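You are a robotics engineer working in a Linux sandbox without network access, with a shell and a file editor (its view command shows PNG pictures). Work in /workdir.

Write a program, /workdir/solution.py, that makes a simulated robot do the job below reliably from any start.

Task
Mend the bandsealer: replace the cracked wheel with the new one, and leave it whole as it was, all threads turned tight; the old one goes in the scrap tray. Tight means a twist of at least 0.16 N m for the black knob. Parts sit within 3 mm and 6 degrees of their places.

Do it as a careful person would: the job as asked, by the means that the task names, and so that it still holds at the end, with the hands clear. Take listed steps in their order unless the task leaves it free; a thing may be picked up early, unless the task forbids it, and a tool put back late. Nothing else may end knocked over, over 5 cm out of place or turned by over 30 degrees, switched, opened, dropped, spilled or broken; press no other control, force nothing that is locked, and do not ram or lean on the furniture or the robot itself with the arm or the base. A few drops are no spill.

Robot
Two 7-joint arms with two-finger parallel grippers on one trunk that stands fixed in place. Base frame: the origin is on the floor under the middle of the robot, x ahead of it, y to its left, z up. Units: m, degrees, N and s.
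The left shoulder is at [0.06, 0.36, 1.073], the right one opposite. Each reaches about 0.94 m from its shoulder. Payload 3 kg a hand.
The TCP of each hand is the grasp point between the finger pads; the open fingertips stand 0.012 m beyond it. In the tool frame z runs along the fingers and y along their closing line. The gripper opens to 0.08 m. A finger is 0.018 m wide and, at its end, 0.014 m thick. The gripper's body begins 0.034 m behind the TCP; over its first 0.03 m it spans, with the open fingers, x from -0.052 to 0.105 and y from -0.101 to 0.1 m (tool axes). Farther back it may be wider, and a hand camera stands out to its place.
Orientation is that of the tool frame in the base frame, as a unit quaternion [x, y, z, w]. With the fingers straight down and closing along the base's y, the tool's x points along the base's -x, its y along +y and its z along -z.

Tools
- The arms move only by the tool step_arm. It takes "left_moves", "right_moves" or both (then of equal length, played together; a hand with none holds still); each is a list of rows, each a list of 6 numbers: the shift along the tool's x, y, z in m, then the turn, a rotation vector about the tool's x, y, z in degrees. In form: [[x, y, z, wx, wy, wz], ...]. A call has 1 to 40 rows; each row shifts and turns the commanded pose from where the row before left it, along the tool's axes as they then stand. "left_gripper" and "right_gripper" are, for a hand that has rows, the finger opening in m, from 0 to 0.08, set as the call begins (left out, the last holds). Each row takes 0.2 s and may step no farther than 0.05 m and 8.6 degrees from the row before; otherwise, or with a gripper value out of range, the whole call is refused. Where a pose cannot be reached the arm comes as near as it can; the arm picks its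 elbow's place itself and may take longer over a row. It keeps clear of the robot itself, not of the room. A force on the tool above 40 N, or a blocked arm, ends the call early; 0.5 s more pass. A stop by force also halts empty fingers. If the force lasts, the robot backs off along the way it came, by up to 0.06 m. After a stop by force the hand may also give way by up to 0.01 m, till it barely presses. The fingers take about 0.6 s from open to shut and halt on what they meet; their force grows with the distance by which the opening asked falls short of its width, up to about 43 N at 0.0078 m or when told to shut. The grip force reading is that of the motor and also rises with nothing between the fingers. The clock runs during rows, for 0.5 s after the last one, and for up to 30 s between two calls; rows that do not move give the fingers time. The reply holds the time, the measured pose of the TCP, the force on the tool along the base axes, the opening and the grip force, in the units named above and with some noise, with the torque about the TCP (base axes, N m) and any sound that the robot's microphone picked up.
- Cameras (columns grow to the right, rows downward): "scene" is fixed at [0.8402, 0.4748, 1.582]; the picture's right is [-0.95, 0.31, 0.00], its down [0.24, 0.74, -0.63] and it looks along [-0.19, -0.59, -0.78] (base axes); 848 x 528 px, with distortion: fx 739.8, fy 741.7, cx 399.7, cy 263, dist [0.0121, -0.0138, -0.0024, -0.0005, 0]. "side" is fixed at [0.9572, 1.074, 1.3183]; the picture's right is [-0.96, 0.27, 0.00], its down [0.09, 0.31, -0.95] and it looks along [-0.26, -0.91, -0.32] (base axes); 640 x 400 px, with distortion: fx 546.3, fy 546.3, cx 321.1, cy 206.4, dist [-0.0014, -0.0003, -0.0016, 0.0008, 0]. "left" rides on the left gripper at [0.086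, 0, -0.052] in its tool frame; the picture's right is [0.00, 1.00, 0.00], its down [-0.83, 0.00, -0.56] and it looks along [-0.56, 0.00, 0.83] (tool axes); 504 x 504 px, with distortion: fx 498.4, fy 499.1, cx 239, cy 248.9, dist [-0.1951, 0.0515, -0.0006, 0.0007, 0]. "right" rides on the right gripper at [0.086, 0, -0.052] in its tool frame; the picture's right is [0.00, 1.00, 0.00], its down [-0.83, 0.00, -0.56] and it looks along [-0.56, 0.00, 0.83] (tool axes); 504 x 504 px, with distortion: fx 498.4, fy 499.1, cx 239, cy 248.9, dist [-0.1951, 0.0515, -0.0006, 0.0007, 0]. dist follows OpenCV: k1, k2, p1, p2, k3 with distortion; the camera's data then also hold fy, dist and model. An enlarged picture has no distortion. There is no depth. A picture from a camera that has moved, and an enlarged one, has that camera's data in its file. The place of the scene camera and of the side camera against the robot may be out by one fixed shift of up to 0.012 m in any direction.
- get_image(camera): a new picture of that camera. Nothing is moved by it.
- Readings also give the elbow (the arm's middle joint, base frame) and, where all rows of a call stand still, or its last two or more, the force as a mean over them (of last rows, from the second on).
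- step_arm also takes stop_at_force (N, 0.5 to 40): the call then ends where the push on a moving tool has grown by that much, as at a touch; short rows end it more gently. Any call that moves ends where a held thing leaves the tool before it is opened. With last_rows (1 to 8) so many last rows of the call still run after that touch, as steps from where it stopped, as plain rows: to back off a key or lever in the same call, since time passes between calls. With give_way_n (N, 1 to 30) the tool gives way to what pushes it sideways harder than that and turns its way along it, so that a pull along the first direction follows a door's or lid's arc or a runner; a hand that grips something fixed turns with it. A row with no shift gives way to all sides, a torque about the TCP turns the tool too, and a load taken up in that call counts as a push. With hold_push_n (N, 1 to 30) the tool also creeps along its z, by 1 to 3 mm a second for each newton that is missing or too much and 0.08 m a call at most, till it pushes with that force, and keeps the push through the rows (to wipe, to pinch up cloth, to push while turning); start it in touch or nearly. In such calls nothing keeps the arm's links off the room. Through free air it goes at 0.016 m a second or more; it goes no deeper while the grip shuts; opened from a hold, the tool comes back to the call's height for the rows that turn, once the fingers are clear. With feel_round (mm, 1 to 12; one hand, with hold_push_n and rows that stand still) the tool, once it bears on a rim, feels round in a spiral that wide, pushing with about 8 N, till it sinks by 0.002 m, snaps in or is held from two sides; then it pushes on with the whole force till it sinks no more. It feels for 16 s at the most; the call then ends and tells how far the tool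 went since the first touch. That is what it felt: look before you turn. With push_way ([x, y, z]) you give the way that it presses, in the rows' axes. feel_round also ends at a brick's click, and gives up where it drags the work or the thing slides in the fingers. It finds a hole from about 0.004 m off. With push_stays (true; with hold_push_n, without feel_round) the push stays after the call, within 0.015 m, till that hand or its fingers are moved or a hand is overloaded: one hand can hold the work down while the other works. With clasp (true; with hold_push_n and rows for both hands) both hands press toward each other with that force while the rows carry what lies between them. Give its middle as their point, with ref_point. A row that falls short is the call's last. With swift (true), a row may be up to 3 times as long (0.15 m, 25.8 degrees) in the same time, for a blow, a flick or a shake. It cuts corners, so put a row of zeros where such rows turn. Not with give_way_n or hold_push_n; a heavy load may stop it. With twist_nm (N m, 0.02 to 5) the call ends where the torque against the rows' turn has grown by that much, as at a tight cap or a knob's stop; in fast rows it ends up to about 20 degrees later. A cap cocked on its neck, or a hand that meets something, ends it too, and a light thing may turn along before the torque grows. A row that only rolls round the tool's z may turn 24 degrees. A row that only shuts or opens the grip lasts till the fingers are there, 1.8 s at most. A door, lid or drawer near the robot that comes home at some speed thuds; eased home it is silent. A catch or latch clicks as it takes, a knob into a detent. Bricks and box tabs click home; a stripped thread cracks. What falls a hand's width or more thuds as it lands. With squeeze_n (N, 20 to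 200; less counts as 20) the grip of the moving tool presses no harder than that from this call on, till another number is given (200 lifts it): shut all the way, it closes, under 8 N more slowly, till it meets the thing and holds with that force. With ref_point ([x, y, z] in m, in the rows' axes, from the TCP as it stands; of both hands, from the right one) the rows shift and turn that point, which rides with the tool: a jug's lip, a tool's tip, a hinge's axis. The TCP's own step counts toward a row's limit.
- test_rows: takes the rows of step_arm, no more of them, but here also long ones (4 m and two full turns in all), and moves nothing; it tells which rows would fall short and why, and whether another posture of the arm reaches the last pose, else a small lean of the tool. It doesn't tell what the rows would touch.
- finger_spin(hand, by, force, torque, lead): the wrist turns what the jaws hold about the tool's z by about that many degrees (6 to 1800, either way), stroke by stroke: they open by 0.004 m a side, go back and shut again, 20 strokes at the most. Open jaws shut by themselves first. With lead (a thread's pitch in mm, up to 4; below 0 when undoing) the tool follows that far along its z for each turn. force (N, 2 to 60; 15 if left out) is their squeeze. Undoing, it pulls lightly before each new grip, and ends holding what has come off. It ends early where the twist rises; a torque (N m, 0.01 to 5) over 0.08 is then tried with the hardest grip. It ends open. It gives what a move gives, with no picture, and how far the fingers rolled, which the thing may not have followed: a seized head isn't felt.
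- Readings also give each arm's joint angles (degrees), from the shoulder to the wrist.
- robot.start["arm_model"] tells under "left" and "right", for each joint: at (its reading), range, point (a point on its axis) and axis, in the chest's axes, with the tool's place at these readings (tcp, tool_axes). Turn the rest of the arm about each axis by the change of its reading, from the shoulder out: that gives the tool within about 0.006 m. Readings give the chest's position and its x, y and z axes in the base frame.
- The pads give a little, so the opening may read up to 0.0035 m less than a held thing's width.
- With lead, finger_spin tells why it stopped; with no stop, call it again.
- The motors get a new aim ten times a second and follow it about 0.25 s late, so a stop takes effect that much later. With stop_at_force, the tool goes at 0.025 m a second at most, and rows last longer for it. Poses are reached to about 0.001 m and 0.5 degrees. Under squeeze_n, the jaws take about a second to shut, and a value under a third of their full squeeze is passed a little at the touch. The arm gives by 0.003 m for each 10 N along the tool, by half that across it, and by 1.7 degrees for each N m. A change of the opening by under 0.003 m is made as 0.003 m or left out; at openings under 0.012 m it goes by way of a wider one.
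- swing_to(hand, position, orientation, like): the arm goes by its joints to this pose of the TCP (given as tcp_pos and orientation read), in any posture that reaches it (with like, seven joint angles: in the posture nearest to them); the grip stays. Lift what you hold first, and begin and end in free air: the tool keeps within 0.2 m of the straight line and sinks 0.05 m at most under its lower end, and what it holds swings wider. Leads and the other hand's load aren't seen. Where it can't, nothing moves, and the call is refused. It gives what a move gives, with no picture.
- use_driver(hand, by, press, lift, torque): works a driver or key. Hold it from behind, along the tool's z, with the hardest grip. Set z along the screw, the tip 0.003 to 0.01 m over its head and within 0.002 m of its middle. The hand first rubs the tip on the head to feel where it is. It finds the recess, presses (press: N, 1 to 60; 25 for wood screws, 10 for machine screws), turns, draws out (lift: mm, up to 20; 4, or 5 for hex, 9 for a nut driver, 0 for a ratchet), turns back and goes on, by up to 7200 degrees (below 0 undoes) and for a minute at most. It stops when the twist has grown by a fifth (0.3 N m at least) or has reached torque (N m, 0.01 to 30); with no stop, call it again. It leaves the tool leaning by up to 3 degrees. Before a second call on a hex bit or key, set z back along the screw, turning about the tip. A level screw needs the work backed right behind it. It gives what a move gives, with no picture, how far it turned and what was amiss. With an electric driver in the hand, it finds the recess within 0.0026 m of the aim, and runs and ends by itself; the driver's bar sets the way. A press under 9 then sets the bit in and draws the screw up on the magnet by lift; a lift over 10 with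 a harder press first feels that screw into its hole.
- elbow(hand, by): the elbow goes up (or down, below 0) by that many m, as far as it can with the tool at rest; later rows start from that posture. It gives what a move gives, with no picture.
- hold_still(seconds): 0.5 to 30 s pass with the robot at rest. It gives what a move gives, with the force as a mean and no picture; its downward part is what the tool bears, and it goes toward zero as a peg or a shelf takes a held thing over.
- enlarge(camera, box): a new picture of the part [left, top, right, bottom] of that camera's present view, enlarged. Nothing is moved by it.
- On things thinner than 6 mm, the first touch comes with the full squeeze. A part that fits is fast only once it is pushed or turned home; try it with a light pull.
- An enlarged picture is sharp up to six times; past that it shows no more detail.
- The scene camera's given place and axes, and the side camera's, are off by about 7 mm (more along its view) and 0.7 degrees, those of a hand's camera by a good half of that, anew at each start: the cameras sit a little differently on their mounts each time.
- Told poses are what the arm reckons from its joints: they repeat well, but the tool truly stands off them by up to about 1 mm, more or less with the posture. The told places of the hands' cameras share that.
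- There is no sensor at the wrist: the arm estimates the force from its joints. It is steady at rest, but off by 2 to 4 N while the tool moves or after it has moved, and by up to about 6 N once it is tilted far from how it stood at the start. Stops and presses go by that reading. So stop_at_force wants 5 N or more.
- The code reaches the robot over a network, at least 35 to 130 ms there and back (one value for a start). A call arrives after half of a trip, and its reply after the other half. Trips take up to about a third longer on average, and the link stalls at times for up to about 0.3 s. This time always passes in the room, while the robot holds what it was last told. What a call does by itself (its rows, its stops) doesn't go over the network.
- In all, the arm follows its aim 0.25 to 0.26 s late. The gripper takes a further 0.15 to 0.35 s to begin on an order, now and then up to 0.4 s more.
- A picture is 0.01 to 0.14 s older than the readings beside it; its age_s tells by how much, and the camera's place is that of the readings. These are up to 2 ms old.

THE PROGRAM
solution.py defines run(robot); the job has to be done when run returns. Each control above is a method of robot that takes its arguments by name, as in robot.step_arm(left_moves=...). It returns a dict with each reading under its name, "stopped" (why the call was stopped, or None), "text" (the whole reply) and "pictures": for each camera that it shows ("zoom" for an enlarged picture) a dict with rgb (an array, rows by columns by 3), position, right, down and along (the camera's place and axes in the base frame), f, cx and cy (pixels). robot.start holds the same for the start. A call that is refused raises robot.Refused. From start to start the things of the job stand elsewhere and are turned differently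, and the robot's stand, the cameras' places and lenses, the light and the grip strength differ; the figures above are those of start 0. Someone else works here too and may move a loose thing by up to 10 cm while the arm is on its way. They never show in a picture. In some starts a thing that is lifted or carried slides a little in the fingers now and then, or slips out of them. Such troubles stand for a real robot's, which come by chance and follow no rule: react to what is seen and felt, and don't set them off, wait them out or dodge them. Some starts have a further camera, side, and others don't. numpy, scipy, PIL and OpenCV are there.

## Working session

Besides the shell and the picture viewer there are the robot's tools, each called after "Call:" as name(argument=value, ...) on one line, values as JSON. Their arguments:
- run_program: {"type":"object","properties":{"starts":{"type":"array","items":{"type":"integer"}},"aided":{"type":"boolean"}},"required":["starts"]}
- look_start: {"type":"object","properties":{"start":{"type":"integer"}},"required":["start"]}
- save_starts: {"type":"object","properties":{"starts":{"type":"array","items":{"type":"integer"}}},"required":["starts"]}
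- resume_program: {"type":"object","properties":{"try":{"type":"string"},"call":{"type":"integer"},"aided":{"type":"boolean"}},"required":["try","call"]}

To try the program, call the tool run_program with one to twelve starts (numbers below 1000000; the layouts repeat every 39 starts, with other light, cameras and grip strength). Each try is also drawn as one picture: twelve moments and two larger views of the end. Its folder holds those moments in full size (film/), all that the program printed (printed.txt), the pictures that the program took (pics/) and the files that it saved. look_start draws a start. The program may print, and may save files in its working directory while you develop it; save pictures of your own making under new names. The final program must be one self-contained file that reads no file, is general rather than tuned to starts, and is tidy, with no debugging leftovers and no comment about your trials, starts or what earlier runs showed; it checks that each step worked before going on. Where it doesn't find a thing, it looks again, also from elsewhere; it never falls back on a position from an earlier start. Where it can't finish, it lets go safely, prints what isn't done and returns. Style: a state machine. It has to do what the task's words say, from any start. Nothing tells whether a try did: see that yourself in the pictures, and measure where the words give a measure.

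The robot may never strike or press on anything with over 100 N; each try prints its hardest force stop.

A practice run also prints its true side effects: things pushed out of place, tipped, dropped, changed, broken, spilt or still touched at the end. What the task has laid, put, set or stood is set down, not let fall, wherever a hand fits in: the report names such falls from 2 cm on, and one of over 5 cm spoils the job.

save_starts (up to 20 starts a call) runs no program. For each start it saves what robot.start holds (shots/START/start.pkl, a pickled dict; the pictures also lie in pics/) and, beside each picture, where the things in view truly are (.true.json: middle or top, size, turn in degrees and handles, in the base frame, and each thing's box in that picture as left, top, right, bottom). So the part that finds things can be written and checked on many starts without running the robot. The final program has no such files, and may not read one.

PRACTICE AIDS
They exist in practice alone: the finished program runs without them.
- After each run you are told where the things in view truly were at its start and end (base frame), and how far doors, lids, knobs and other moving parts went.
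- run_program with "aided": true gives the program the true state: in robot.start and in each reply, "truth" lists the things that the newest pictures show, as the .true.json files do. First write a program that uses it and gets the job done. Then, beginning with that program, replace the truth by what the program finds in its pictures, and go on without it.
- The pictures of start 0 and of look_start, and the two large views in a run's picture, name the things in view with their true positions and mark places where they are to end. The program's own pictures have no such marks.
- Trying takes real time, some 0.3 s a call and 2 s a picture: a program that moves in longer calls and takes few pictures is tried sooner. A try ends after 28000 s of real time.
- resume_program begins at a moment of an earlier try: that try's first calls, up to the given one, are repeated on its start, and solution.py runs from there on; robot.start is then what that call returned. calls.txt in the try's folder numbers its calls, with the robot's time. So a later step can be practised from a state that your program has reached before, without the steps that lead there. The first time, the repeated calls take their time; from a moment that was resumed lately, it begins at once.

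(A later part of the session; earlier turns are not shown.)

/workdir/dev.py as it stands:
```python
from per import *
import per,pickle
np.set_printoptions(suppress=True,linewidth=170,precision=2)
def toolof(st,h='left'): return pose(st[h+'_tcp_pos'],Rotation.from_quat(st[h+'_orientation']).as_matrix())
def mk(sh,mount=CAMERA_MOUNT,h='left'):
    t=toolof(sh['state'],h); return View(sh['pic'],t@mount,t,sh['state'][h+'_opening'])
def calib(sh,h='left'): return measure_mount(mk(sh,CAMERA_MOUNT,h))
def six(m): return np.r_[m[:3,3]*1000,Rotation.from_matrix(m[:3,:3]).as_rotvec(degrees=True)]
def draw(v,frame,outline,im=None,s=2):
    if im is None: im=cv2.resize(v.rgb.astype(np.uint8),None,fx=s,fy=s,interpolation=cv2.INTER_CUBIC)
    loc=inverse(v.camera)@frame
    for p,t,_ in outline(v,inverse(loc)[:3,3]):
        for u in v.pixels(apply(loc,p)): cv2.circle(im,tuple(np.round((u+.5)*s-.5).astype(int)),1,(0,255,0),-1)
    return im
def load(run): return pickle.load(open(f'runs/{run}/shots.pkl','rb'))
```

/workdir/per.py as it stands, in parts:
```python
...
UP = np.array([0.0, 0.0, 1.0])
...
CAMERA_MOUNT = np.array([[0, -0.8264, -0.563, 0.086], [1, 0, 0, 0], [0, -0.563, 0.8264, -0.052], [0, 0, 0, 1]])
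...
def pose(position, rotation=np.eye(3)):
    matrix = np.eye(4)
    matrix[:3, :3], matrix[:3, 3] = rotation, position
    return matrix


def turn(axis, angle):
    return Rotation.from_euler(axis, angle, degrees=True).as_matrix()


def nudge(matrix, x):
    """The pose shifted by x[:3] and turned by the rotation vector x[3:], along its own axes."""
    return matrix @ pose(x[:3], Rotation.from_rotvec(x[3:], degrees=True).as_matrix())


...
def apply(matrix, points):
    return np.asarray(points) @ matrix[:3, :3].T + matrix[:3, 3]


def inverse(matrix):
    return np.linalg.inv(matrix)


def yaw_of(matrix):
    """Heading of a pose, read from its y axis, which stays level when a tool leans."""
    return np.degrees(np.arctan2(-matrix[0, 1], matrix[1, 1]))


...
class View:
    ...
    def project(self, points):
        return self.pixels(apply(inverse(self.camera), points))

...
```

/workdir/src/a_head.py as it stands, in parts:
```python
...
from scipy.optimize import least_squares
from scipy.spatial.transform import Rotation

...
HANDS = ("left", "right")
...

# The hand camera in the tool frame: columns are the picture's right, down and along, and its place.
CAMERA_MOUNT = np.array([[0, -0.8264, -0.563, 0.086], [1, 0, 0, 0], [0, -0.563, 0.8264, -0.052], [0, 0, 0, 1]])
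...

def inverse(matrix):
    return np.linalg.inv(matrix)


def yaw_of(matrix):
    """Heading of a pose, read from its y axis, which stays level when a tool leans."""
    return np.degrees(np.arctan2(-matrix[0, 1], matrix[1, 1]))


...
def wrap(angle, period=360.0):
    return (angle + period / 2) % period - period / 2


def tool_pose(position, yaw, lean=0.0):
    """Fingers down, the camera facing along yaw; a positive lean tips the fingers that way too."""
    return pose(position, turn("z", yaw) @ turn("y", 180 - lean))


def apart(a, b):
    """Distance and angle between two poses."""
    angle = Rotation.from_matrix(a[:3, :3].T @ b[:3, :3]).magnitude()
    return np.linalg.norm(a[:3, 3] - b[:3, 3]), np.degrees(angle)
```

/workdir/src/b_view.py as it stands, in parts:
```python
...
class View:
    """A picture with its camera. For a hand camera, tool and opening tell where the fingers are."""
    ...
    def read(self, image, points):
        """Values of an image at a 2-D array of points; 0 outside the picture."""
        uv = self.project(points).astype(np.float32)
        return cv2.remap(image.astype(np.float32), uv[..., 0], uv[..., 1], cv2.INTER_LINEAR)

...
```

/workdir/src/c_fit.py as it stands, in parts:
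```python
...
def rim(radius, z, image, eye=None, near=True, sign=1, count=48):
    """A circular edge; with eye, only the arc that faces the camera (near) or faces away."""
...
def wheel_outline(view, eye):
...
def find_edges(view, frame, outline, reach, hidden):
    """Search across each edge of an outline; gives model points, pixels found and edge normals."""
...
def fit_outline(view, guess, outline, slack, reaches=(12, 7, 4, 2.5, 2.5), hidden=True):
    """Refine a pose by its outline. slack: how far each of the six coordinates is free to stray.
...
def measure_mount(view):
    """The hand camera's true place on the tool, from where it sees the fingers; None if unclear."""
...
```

View /workdir/v/a.jpg

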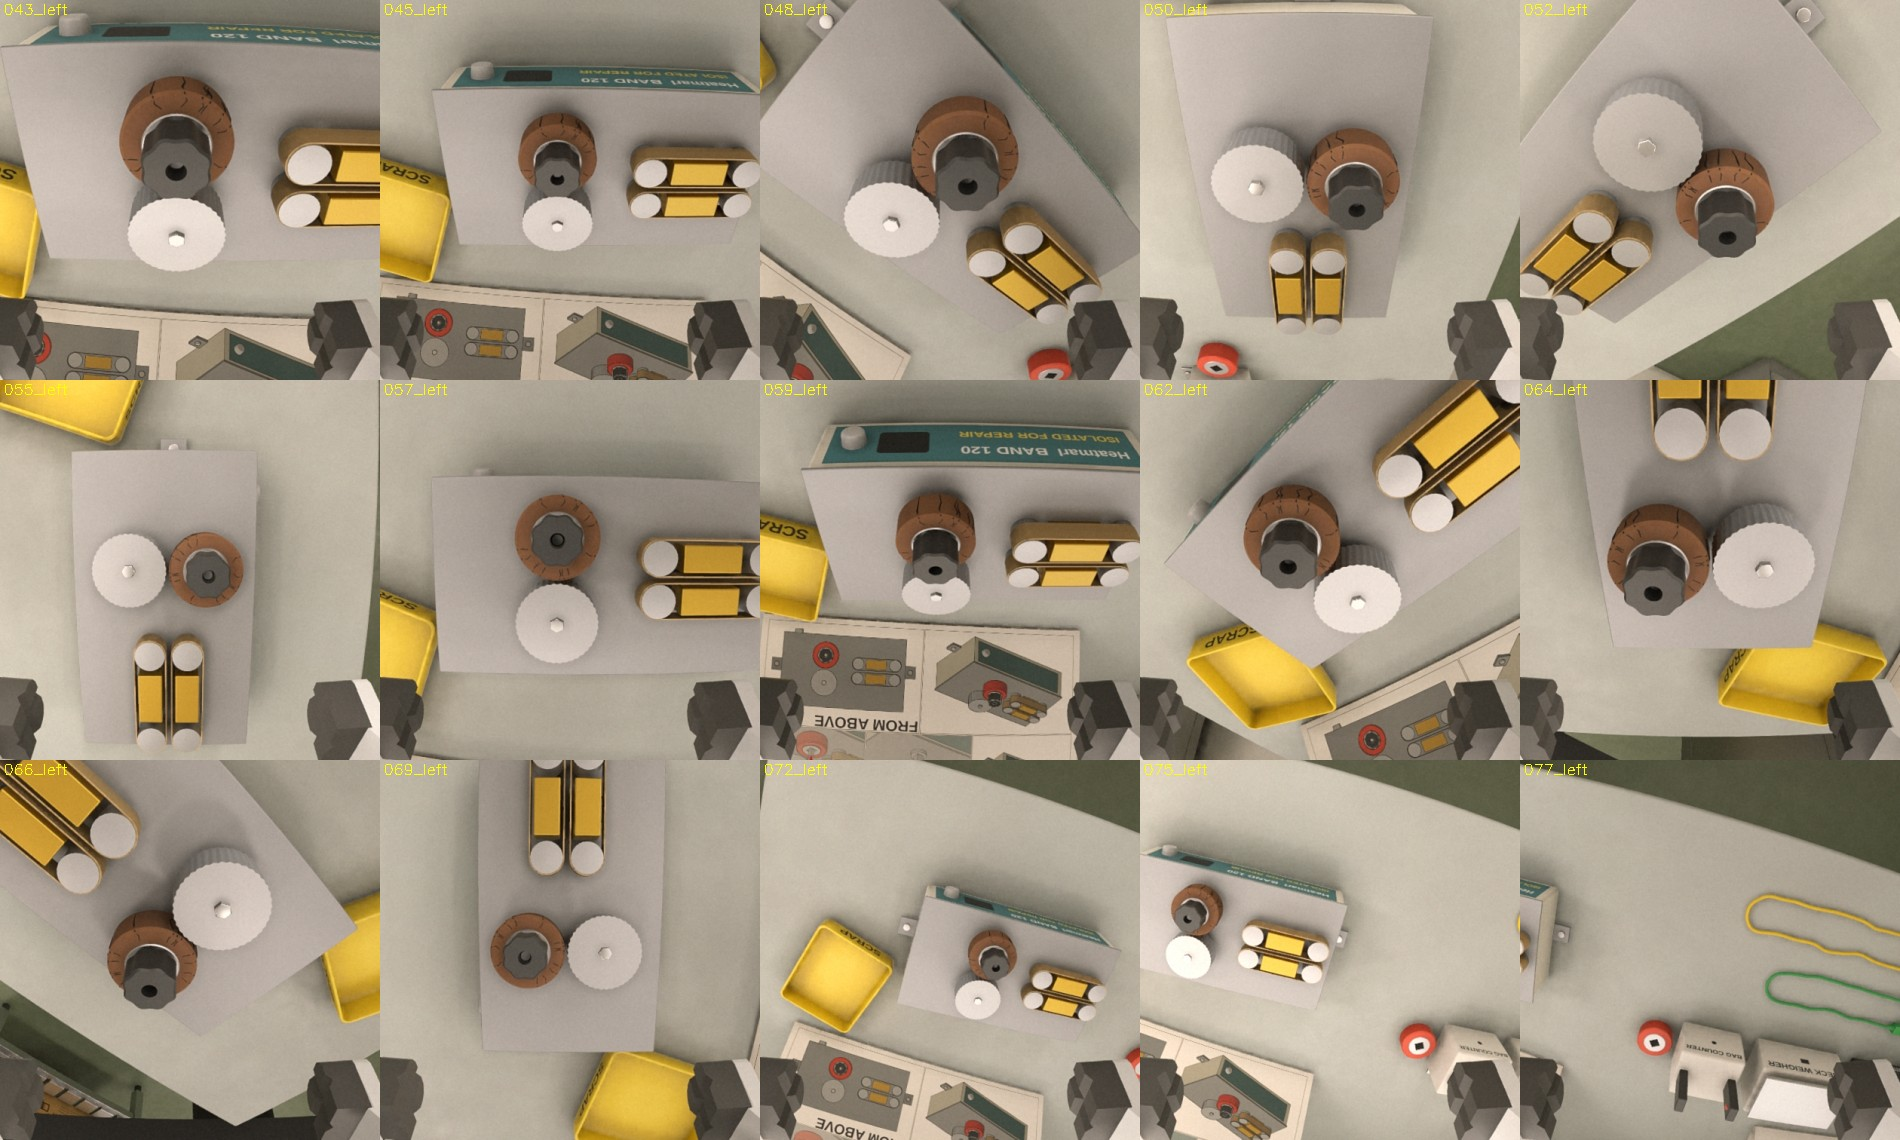

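```bash
cd /workdir; grep -h -i -A3 "test_r" runs/00[3-6]*/printed.txt | cut -c1-500 | head -30; python3 - <<'E'
import pickle,numpy as np
s=pickle.load(open('shots/1/start.pkl','rb'))
print([k for k in s])
for h in ('left','right'):
    m=s['arm_model'][h]; print(h,{k:v for k,v in m.items() if k!='joints'})
    for j in m.get('joints',[]): print(j)
print(s['arm_model'].keys())
for i in range(0,39,4):
    s=pickle.load(open(f'shots/{i}/start.pkl','rb')); print(i,s['chest position'],s['left_tcp_pos'],s['left_orientation'],s['right_tcp_pos'],s['right_orientation'],list(s['pictures']))
E
head -20 runs/005_start1/calls.txt | cut -c1-200
```

```text
['stopped', 'text', 'time', 'left_tcp_pos', 'left_orientation', 'left_ft_force', 'left_moment', 'left_opening', 'left_grip_force', 'left_joint angles', 'left_elbow', 'right_tcp_pos', 'right_orientation', 'right_ft_force', 'right_moment', 'right_opening', 'right_grip_force', 'right_joint angles', 'right_elbow', 'chest position', 'chest axes', 'pictures', 'arm_model']
left {'at': [-15.78, -12.83, 1.96, 135.97, 0.45, 56.81, -14.13], 'range': [[-164.0, 164.0], [-99.0, 99.0], [-164.0, 164.0], [6.0, 174.0], [-164.0, 164.0], [-33.0, 179.0], [-209.0, 119.0]], 'point': [[0.06, 0.36, 0.0], [0.06, 0.36, 0.0], [-0.0075, 0.3409, 0.3081], [0.0706, 0.3601, 0.3264], [0.4263, 0.449, 0.1855], [0.4263, 0.449, 0.1855], [0.5117, 0.4706, 0.0786]], 'axis': [[0.0, 0.0, -1.0], [-0.2719, 0.9623, 0.0], [0.2137, 0.0604, -0.975], [-0.2397, 0.9708, 0.0076], [-0.8119, -0.2047, 0.5468], [-0.2439, 0.9698, 0.0009], [-0.0005, -0.0011, 1.0]], 'slides': [False, False, False, False, False, False, False], 'tcp': [0.5117, 0.4707, -0.0214], 'tool_axes': [[-1.0, 0.0002, -0.0005], [0.0002, 1.0, 0.0011], [0.0005, 0.0011, -1.0]]}
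right {'at': [33.02, -14.27, 8.92, 129.44, 2.45, 64.61, 40.63], 'range': [[-164.0, 164.0], [-99.0, 99.0], [-164.0, 164.0], [6.0, 174.0], [-164.0, 164.0], [-33.0, 179.0], [-209.0, 119.0]], 'point': [[0.06, -0.36, 0.0], [0.06, -0.36, 0.0], [-0.0053, -0.4024, 0.3063], [0.054, -0.3487, 0.3263], [0.3419, -0.097, 0.2366], [0.3419, -0.097, 0.2366], [0.4088, -0.0396, 0.1298]], 'axis': [[0.0, 0.0, 1.0], [-0.5449, 0.8385, 0.0], [-0.2066, -0.1343, 0.9692], [-0.6643, 0.7465, -0.0382], [0.6861, 0.5886, -0.4276], [-0.651, 0.7591, 0.0005], [0.0007, 0.0012, -1.0]], 'slides': [False, False, False, False, False, False, False], 'tcp': [0.4088, -0.0395, 0.0298], 'tool_axes': [[-1.0, 0.0003, -0.0007], [0.0003, 1.0, 0.0012], [0.0007, 0.0012, -1.0]]}
dict_keys(['left', 'right'])
0 [0.0001, -0.0001, 1.0731] [0.5222, 0.2007, 1.0738] [0.0, 1.0, 0.0, 0.0] [0.5018, -0.1877, 1.0521] [0.0, 1.0, 0.0, 0.0] ['scene', 'right', 'left', 'side']
4 [0.0, -0.0001, 1.0728] [0.5578, 0.2569, 1.0466] [0.0, 1.0, 0.0, 0.0] [0.5647, -0.2074, 1.041] [0.0, 1.0, 0.0, -0.001] ['scene', 'right', 'left', 'side']
8 [0.0001, -0.0, 1.0729] [0.5986, 0.3262, 1.0951] [-0.001, 1.0, 0.0, 0.0] [0.6385, -0.1613, 1.0318] [0.0, 1.0, 0.0, 0.0] ['scene', 'right', 'left', 'side']
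12 [0.0, 0.0001, 1.0731] [0.5429, 0.2852, 1.0761] [-0.001, 1.0, 0.0, 0.0] [0.635, -0.1338, 1.0482] [0.0, 1.0, 0.0, 0.0] ['scene', 'right', 'left', 'side']
16 [-0.0, -0.0, 1.073] [0.5226, 0.3504, 1.1216] [0.001, 1.0, 0.0, 0.0] [0.4083, -0.0418, 1.0883] [0.0, 1.0, 0.0, 0.0] ['scene', 'right', 'left', 'side']
20 [0.0001, 0.0001, 1.0732] [0.5944, 0.0939, 1.117] [0.0, 1.0, 0.0, 0.0] [0.5643, -0.3524, 1.1336] [0.0, 1.0, 0.0, 0.0] ['scene', 'right', 'left', 'side']
24 [0.0002, -0.0, 1.0731] [0.4649, 0.2613, 1.1133] [-0.001, 1.0, 0.001, 0.0] [0.5938, -0.2214, 1.0717] [-0.001, 1.0, -0.001, -0.001] ['scene', 'right', 'left', 'side']
28 [0.0, 0.0, 1.0731] [0.4146, 0.341, 1.094] [0.001, 1.0, 0.0, 0.0] [0.6714, -0.1525, 1.1209] [-0.001, 1.0, 0.0, 0.0] ['scene', 'right', 'left', 'side']
32 [-0.0001, 0.0001, 1.073] [0.5647, 0.3657, 1.1272] [0.0, 1.0, 0.001, 0.0] [0.417, -0.5812, 1.0564] [0.0, 1.0, 0.0, 0.0] ['scene', 'right', 'left', 'side']
36 [0.0001, -0.0002, 1.073] [0.4129, 0.3421, 1.1357] [0.0, 1.0, 0.0, 0.0] [0.5783, -0.1163, 1.0492] [-0.001, 1.0, 0.0, -0.001] ['scene', 'right', 'left', 'side']
1 2.4 s step_arm
2 4.2 s step_arm
3 4.2 s get_image
4 5.8 s step_arm
5 5.8 s get_image
6 51.9 s finger_spin
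7 52.1 s get_image
8 90.0 s finger_spin
9 90.0 s get_image
10 128.2 s finger_spin
11 128.2 s get_image
12 166.6 s finger_spin
13 166.6 s get_image
14 206.0 s finger_spin
15 206.0 s get_image
16 242.9 s finger_spin
17 242.9 s get_image
18 244.9 s step_arm
19 246.5 s step_arm
20 248.2 s step_arm
```

```bash
cd /workdir; cat src/a_head.py src/b_view.py src/c_fit.py > per.py; cat > t6.py <<'E'
from dev import *
S=load('007_start26')
m=calib([s for s in S if 'box' not in s and s['tag']=='finger'][1])
print(six(inverse(CAMERA_MOUNT)@m))
print({k:v for k,v in S[0]['pic'].items() if k!='rgb'})
V=[mk(s,m) for s in S if s['tag']=='cal']
K=pose([.588,.134,.836],turn('z',-135))
def shifted(edge,c): return edge[0]+c,edge[1],edge[2]
def mko(P):
    x1,x2,y1,y2,z,r,dy,dz,dr=P
    def outline(view,eye):
        e=wheel_outline(view,eye)[2:4]
        for c in ([x1,y1,z],[x1,y2,z],[x2,y1,z],[x2,y2,z]):
            e.append(shifted(rim(r,0,view.colourless,sign=-1,count=24),np.array(c)))
        e.append(shifted(rim(dr,0,view.light,sign=-1),np.array([0,dy,dz])))
        return e
    return outline
P=np.array([-.065,-.135,.0125,.0405,-.007,.011,.0537,-.001,.0257])
R=[fit_outline(v,K,mko(P),[.003]*3+[.3,.3,2]) for v in V]
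F=[r[0] for r in R];print([round(r[1],2) for r in R])
for it in range(3):
    obs=[]
    for v,f in zip(V,F):
        eye=inverse(inverse(v.camera)@f)[:3,3]
        for k,e in enumerate(mko(P)(v,eye)):
            if len(e[0])<3: obs.append((v,f,k,np.zeros((0,3)),np.zeros((0,2)),np.zeros((0,2))));continue
            p,px,n,tr=find_edges(v,f,lambda v,eye:[e],2.5,True); obs.append((v,f,k,p,px,n))
    def cen(P,k):
        x1,x2,y1,y2,z,r,dy,dz,dr=P
        return [(np.array([x1,y1,z]),r),(np.array([x1,y2,z]),r),(np.array([x2,y1,z]),r),(np.array([x2,y2,z]),r),(np.array([0,dy,dz]),dr)][k-2]
    def res(x,split=False):
        r=[]
        for j,(v,f,k,p,px,n) in enumerate(obs):
            i=j//7;g=nudge(f,x[9+6*i:15+6*i]*[1,1,1,1000,1000,1000])
            if k>=2:
                c0,r0=cen(P,k);c1,r1=cen(x[:9],k);p=(p-c0)*r1/r0+c1
            r.append(((v.project(apply(g,p))-px)*n).sum(1))
        return r if split else np.concatenate(r+[x[9:].reshape(-1,6)[:,3:].ravel()*1000*3])
    o=least_squares(res,np.r_[P,np.zeros(6*len(F))],loss='cauchy',f_scale=.4,x_scale=1e-3,max_nfev=15)
    rr=res(o.x,True);P=o.x[:9]
    F=[nudge(f,o.x[9+6*i:15+6*i]*[1,1,1,1000,1000,1000]) for i,f in enumerate(F)]
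    print(P*1000,np.median(abs(o.fun)))
for i,f in enumerate(F): print('%5.0f'%yaw_of(V[i].tool),six(inverse(K)@f),['%.2f(%d)'%(np.median(abs(r)) if len(r) else 0,len(r)) for r in rr[7*i:7*i+7]])
ims=[draw(V[i],F[i],mko(P)) for i in (0,4)]
cv2.imwrite('v/a.jpg',np.hstack(ims)[...,::-1])
E
time python3 t6.py
```

```text
[ 1.41 -1.   -3.76  0.   -0.   -0.36]
{'position': array([0.71, 0.38, 0.9 ]), 'right': array([ 0.7 ,  0.71, -0.01]), 'down': array([ 0.59, -0.58,  0.56]), 'along': array([ 0.4 , -0.4 , -0.83]), 'f': 498.4, 'cx': 239.0, 'cy': 248.9, 'fy': 499.1, 'dist': array([-0.2 ,  0.05, -0.  ,  0.  ,  0.  ]), 'model': 'radial', 'age_s': 0.04}
[0.77, 0.77, 0.73, 0.77, 0.76, 0.94, 0.9, 0.69, 0.76, 0.77, 0.74, 0.89]
[ -65.51 -137.06   12.61   40.63   -7.19   11.38   53.87   -0.99   25.86] 0.2340789000222189
[ -65.55 -137.22   12.6    40.59   -7.21   11.41   53.88   -0.97   25.87] 0.24113170189351413
[ -65.56 -137.28   12.59   40.58   -7.2    11.41   53.87   -0.95   25.87] 0.2365525161555524
  -45 [ 0.42  1.29 -0.5   0.47  0.21 -0.13] ['0.11(19)', '0.06(20)', '0.28(24)', '0.18(23)', '0.00(0)', '0.00(0)', '0.32(48)']
  -45 [ 0.86  2.26 -0.72  0.64  0.14 -0.02] ['0.11(21)', '0.10(18)', '0.41(24)', '0.33(23)', '0.38(15)', '0.43(19)', '0.20(48)']
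    0 [-0.67  0.46 -0.44  0.22  0.4   0.  ] ['0.11(19)', '0.35(20)', '0.40(24)', '0.32(24)', '0.04(3)', '0.18(13)', '0.29(48)']
   45 [-1.57  0.13 -0.09  0.2   0.61 -0.12] ['0.10(20)', '0.10(20)', '0.42(24)', '0.46(24)', '0.29(15)', '0.13(15)', '0.31(48)']
   90 [-0.74 -1.2  -0.11 -0.01  0.51 -0.12] ['0.04(15)', '0.07(17)', '0.33(24)', '0.28(24)', '0.24(10)', '0.14(6)', '0.37(48)']
   45 [-1.66 -0.1  -1.1   0.36  0.23 -0.19] ['0.16(15)', '0.15(33)', '0.28(24)', '0.47(23)', '0.76(23)', '0.55(23)', '0.23(48)']
  -45 [ 0.96  1.34 -1.07  0.45  0.21 -0.05] ['0.00(0)', '0.11(48)', '0.22(24)', '0.28(23)', '0.12(8)', '0.25(10)', '0.27(48)']
  -45 [ 0.35  2.1   0.06  0.67  0.19 -0.02] ['0.18(21)', '0.16(21)', '0.53(24)', '0.37(19)', '0.37(15)', '0.30(16)', '0.17(45)']
  -90 [ 1.6   0.9   0.07  0.3  -0.14 -0.18] ['0.11(20)', '0.51(21)', '0.29(24)', '0.25(23)', '0.38(6)', '0.00(0)', '0.28(48)']
 -135 [ 2.1  -0.31 -0.55  0.08 -0.53 -0.17] ['0.15(20)', '0.14(18)', '0.29(24)', '0.32(23)', '0.00(0)', '0.00(0)', '0.36(48)']
 -180 [ 1.35 -1.63  0.02 -0.17 -0.34 -0.09] ['0.17(14)', '0.07(18)', '0.33(23)', '0.23(24)', '0.00(0)', '0.00(0)', '0.32(48)']
 -135 [ 2.49 -0.46 -1.04  0.35  0.08 -0.08] ['0.57(16)', '0.08(32)', '0.33(22)', '0.33(24)', '0.17(7)', '0.06(7)', '0.28(48)']
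real	0m27.057s
user	0m26.734s
sys	0m0.513s
```

View /workdir/v/a.jpg

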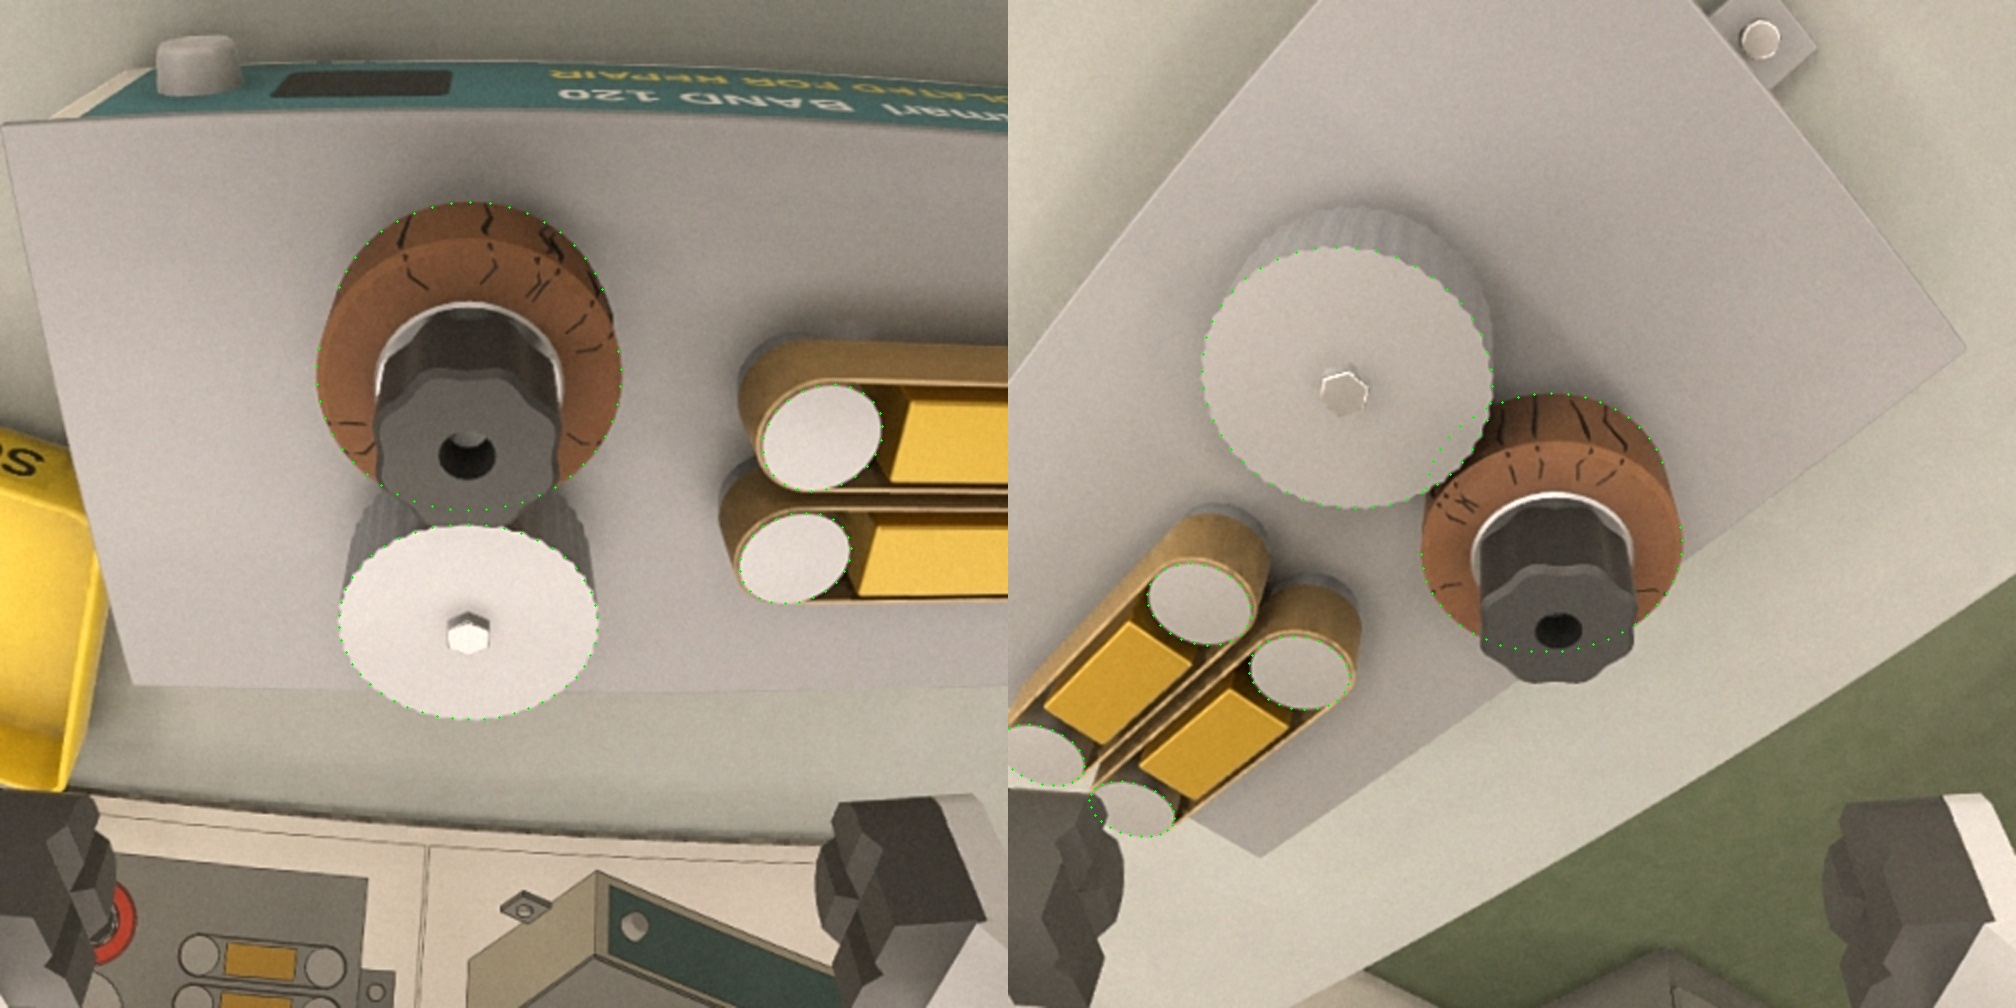

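```bash
cd /workdir; cat > t7.py <<'E'
from dev import *
S=load('007_start26')
m=calib([s for s in S if 'box' not in s and s['tag']=='finger'][1])
np.set_printoptions(precision=6);print(S[0]['pic']['along'],S[0]['pic']['position'],S[0]['state']['left_tcp_pos']);np.set_printoptions(precision=2)
C=[s for s in S if s['tag']=='cal']
K=pose([.588,.134,.836],turn('z',-135))
def shifted(edge,c): return edge[0]+c,edge[1],edge[2]
def mko(P):
    x1,x2,y1,y2,z,r,dy,dz,dr=P
    def outline(view,eye):
        e=wheel_outline(view,eye)[2:4]
        for c in ([x1,y1,z],[x1,y2,z],[x2,y1,z],[x2,y2,z]):
            e.append(shifted(rim(r,0,view.colourless,sign=-1,count=24),np.array(c)))
        e.append(shifted(rim(dr,0,view.light,sign=-1),np.array([0,dy,dz])))
        return e
    return outline
P=np.array([-65.56,-137.28,12.59,40.58,-7.2,11.41,53.87,-0.95,25.87])/1000
def level(v,f):
    n=f[:3,2];A=v.camera[:3,:2]
    w=A@np.linalg.lstsq(np.cross(A.T,n).T,UP-n,rcond=None)[0]
    piv=pose(v.tool[:3,3])
    print('w',np.degrees(w@v.camera[:3,:3]))
    return inverse(v.tool)@piv@pose([0,0,0],Rotation.from_rotvec(w).as_matrix())@inverse(piv)@v.camera
M=[]
for s in C:
    v=mk(s,m);f,sh=fit_outline(v,K,mko(P),[.003]*3+[2,2,2]);M.append(level(v,f))
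for j in (0,1):
  for s in C:
    v=mk(s,M[j]);f,sh=fit_outline(v,K,mko(P),[.003]*3+[2,2,2]);print('%5.0f'%yaw_of(v.tool),six(inverse(K)@f),round(sh,2))
  print()
E
time python3 t7.py
```

```text
[ 0.3951 -0.4016 -0.8262] [0.7091 0.3794 0.9012] [0.7713, 0.3178, 0.8501]
w [ 0.45 -0.27 -0.  ]
w [ 0.67 -0.14 -0.  ]
w [ 0.43 -0.15 -0.  ]
w [ 0.6   0.25 -0.  ]
w [ 0.41  0.38 -0.  ]
w [ 0.19  0.36 -0.  ]
w [ 0.28 -0.16 -0.  ]
w [ 0.68 -0.27 -0.  ]
w [ 0.24 -0.21 -0.  ]
w [ 0.51 -0.03 -0.  ]
w [ 0.33 -0.04 -0.  ]
w [ 0.01 -0.02 -0.  ]
  -45 [ 0.77  0.56 -0.42  0.    0.   -0.27] 0.89
  -45 [ 1.58  1.01 -1.01  0.23 -0.1  -0.18] 0.85
    0 [ 0.16  0.21 -0.49  0.05 -0.09 -0.15] 0.83
   45 [-0.7   0.67 -0.38  0.43  0.16 -0.27] 0.79
   90 [-0.55 -0.31 -0.39  0.4   0.36 -0.26] 0.83
   45 [-0.36  0.68 -1.06  0.62 -0.26 -0.22] 0.92
  -45 [ 1.57  0.29 -0.6  -0.16 -0.11 -0.09] 0.95
  -45 [ 1.04  1.   -0.53  0.24  0.   -0.24] 0.81
  -90 [ 1.31 -0.13  0.02 -0.18  0.11 -0.3 ] 0.85
 -135 [ 1.26 -0.75 -0.58 -0.2  -0.07 -0.33] 0.91
 -180 [ 0.27 -1.36 -0.23 -0.06  0.21 -0.26] 0.86
 -135 [ 1.14 -1.2  -0.68 -0.25  0.43 -0.13] 0.96

  -45 [ 0.61  0.2  -0.38 -0.22  0.11 -0.2 ] 0.89
  -45 [ 1.24  0.39 -1.15  0.    0.   -0.11] 0.85
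    0 [ 0.32 -0.21 -0.47 -0.18 -0.17 -0.08] 0.83
   45 [-0.22  0.42 -0.45  0.33 -0.06 -0.2 ] 0.79
   90 [-0.1  -0.18 -0.48  0.48  0.13 -0.18] 0.83
   45 [ 0.3   0.32 -0.96  0.49 -0.48 -0.2 ] 0.92
  -45 [ 1.29 -0.25 -0.45 -0.38  0.01 -0.07] 0.95
  -45 [ 0.71  0.46 -0.82  0.01  0.08 -0.14] 0.81
  -90 [ 0.83 -0.27 -0.06 -0.26  0.34 -0.23] 0.85
 -135 [ 0.89 -0.54 -0.68 -0.1   0.16 -0.26] 0.91
 -180 [ 0.15 -0.86 -0.42  0.18  0.29 -0.18] 0.86
 -135 [ 0.49 -0.84 -0.66 -0.13  0.65 -0.1 ] 0.96

real	0m4.270s
user	0m4.037s
sys	0m0.332s
```

```bash
cd /workdir; cat > src/d_hand.py <<'E'


# ------------------------------------------------------------------------------------------ hands

class Setback(Exception):
    """A step did not work out; the job recovers and tries again."""


class Hand:
    """One arm with its gripper and camera. Both hands share one dict of the latest readings."""

    def __init__(self, robot, name, readings):
        self.robot, self.name, self.readings = robot, name, readings
        model = readings["arm_model"][name]
        self.shoulder = np.add(readings["chest position"], model["point"][0])
        self.mid_roll = np.mean(model["range"][6]) * np.sign(model["axis"][6][2])
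        self.mount, self.calibrated = CAMERA_MOUNT, False
        self.part, self.held = None, None  # what it holds, and that part's pose in the tool frame

    @property
    def tool(self):
        rotation = Rotation.from_quat(self.readings[self.name + "_orientation"]).as_matrix()
        return pose(self.readings[self.name + "_tcp_pos"], rotation)

    @property
    def opening(self):
        return self.readings[self.name + "_opening"]

    def call(self, control, **arguments):
        reply = getattr(self.robot, control)(**arguments)
        self.readings.update(reply)
        return reply

    def azimuth(self, tools):
        offset = tools[..., :2, 3] - self.shoulder[:2]
        return np.degrees(np.arctan2(offset[..., 1], offset[..., 0]))

    def roll(self, tools):
        """How far the last joint stands from the middle of its range."""
        return wrap(yaw_of(tools) - self.azimuth(tools) - self.mid_roll)

    def wrist(self, tools):
        along = tools[..., :3, 2]
        flange = tools[..., :3, 3] - WRIST_BACK * along
        outward = flange - self.shoulder
        return flange - WRIST_ASIDE * unit(outward - along * (outward * along).sum(-1, keepdims=True))

    def strain(self, tools):
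        """The cost of poses for the arm: 0 well within its reach, infinite beyond it."""
        stretch, roll = np.linalg.norm(self.wrist(tools) - self.shoulder, axis=-1), abs(self.roll(tools))
        cost = (np.maximum(stretch - 0.65, 0) / 0.04) ** 2 + (np.maximum(0.29 - stretch, 0) / 0.04) ** 2 + (roll / 150) ** 4
        return np.where((stretch > 0.235) & (stretch < 0.712) & (roll < 155), cost, np.inf)

    def path(self, start, goal, step=0.02):
        """Poses along the straight way from start to goal, turning the way that the wrist can."""
        yaws = [self.azimuth(tool) + self.mid_roll + self.roll(tool) for tool in (start, goal)]
        leans = Rotation.from_matrix([turn("z", -yaw) @ tool[:3, :3] for yaw, tool in zip(yaws, (start, goal))])
        angle = abs(yaws[1] - yaws[0]) + np.degrees((leans[0].inv() * leans[1]).magnitude())
        shares = np.linspace(0, 1, 2 + int(max(apart(start, goal)[0] / step, angle / 8)))
        return np.array([pose((1 - s) * start[:3, 3] + s * goal[:3, 3], turn("z", (1 - s) * yaws[0] + s * yaws[1]) @ lean)
                         for s, lean in zip(shares, Slerp([0, 1], leans)(shares).as_matrix())])

    def move(self, goal, step=0.03, guard=None):
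        """Go straight to a pose; with guard (N), stop at a touch. Tells whether the way was free."""
        poses = self.path(self.tool, goal, step)
        steps = inverse(poses[:-1]) @ poses[1:]
        rows = np.hstack([steps[:, :3, 3], Rotation.from_matrix(steps[:, :3, :3]).as_rotvec(degrees=True)]).tolist()
        options = {"stop_at_force": guard} if guard else {}
        for first in range(0, len(rows), 40):
            stopped = self.call("step_arm", **{self.name + "_moves": rows[first:first + 40]}, **options)["stopped"]
            self.check_grip()
            if stopped:
                return False
        return True

    def go(self, goal, step=0.03, guard=None):
        """A move that has to arrive."""
        self.move(goal, step, guard)
        distance, angle = apart(self.tool, goal)
        if distance > 0.004 or angle > 3:
            raise Setback(f"the {self.name} hand stopped {distance * 1000:.0f} mm short")

    def settle(self, goal):
        """Take up what the joints' friction leaves of a move."""
        for _ in range(4):
            distance, angle = apart(self.tool, goal)
            if distance < 0.0004 and angle < 0.4:
                break
            self.move(goal, 0.003, TOUCH)

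    def grip(self, opening):
        self.call("step_arm", **{self.name + "_moves": [[0.0] * 6], self.name + "_gripper": opening}, squeeze_n=SQUEEZE)

    def check_grip(self):
        if self.part and self.opening < 2 * self.part.radius - 0.008:
            name, self.part = self.part.name, None
            raise Setback(f"the {name} slipped out of the fingers")

    def view(self):
        picture, tool = self.call("get_image", camera=self.name)["pictures"][self.name], self.tool
        if not self.calibrated and not self.part:
            mount = measure_mount(View(picture, tool @ CAMERA_MOUNT, tool, self.opening))
            if mount is not None:
                self.mount, self.calibrated = mount, True
        return View(picture, tool @ self.mount, tool, self.opening)
E
python3 - <<'E'
import re
s=open('/workdir/src/a_head.py').read()
s=s.replace("import Rotation","import Rotation, Slerp")
s=s.replace("np.arctan2(-matrix[0, 1], matrix[1, 1])","np.arctan2(-matrix[..., 0, 1], matrix[..., 1, 1])")
s=s.replace("def inverse(matrix):","def unit(vectors):\n    return vectors / np.linalg.norm(vectors, axis=-1, keepdims=True)\n\n\ndef inverse(matrix):")
s=s.replace("# The hand camera in","WRIST_BACK, WRIST_ASIDE = 0.207, 0.088\nTOUCH, SQUEEZE = 8.0, 40.0  # N\n\n# The hand camera in")
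open('/workdir/src/a_head.py','w').write(s)
E
cat > src/x_collect.py <<'E'

import pickle
def run(robot):
    R=dict(robot.start); H={n:Hand(robot,n,R) for n in HANDS}
    T={t['name']:t for t in robot.start['truth']}
    K=pose(T['cracked wheel']['centre'],turn('z',T['cracked wheel']['yaw']))
    N=np.array(T['new wheel']['centre'])
    h=min(H.values(),key=lambda h:np.linalg.norm(h.shoulder-N))
    o=[x for x in H.values() if x is not h][0]
    o.go(tool_pose([.36,np.sign(o.shoulder[1])*.46,1.15],0))
    h.grip(0.06)
    out=[]
    for name,p in (('N',N),('K',apply(K,[0.05,0.12,-.05]))):
        az=h.azimuth(pose(p))
        t=tool_pose([0,0,0],az,0); c=t@CAMERA_MOUNT
        d=(1.12-p[2])/-c[2,2]
        t[:3,3]=p-d*c[:3,2]-c[:3,3]
        G=[]
        for s in ([0,0,0],[0,.04,0],[.035,0,-.02],[0,-.04,0]):
            h.move(t@pose(s)); v=h.view(); G.append(dict(pic=R['pictures'][h.name],tool=h.tool,opening=h.opening))
        out.append((name,G))
    print(h.calibrated,R['time'],list(robot.get_image(camera='scene')))
    print(robot.test_rows(**{h.name+'_moves':[[0,0,0.01,0,0,0]]}))
    print(robot.test_rows(**{h.name+'_moves':[[-0.6,0,0.01,0,0,0]]}))
    pickle.dump(dict(groups=out,mount=h.mount,K=K,N=N),open('stereo.pkl','wb'))
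E
cat src/a_head.py src/b_view.py src/c_fit.py src/d_hand.py src/x_collect.py > solution.py
```

```text
(no output)
```

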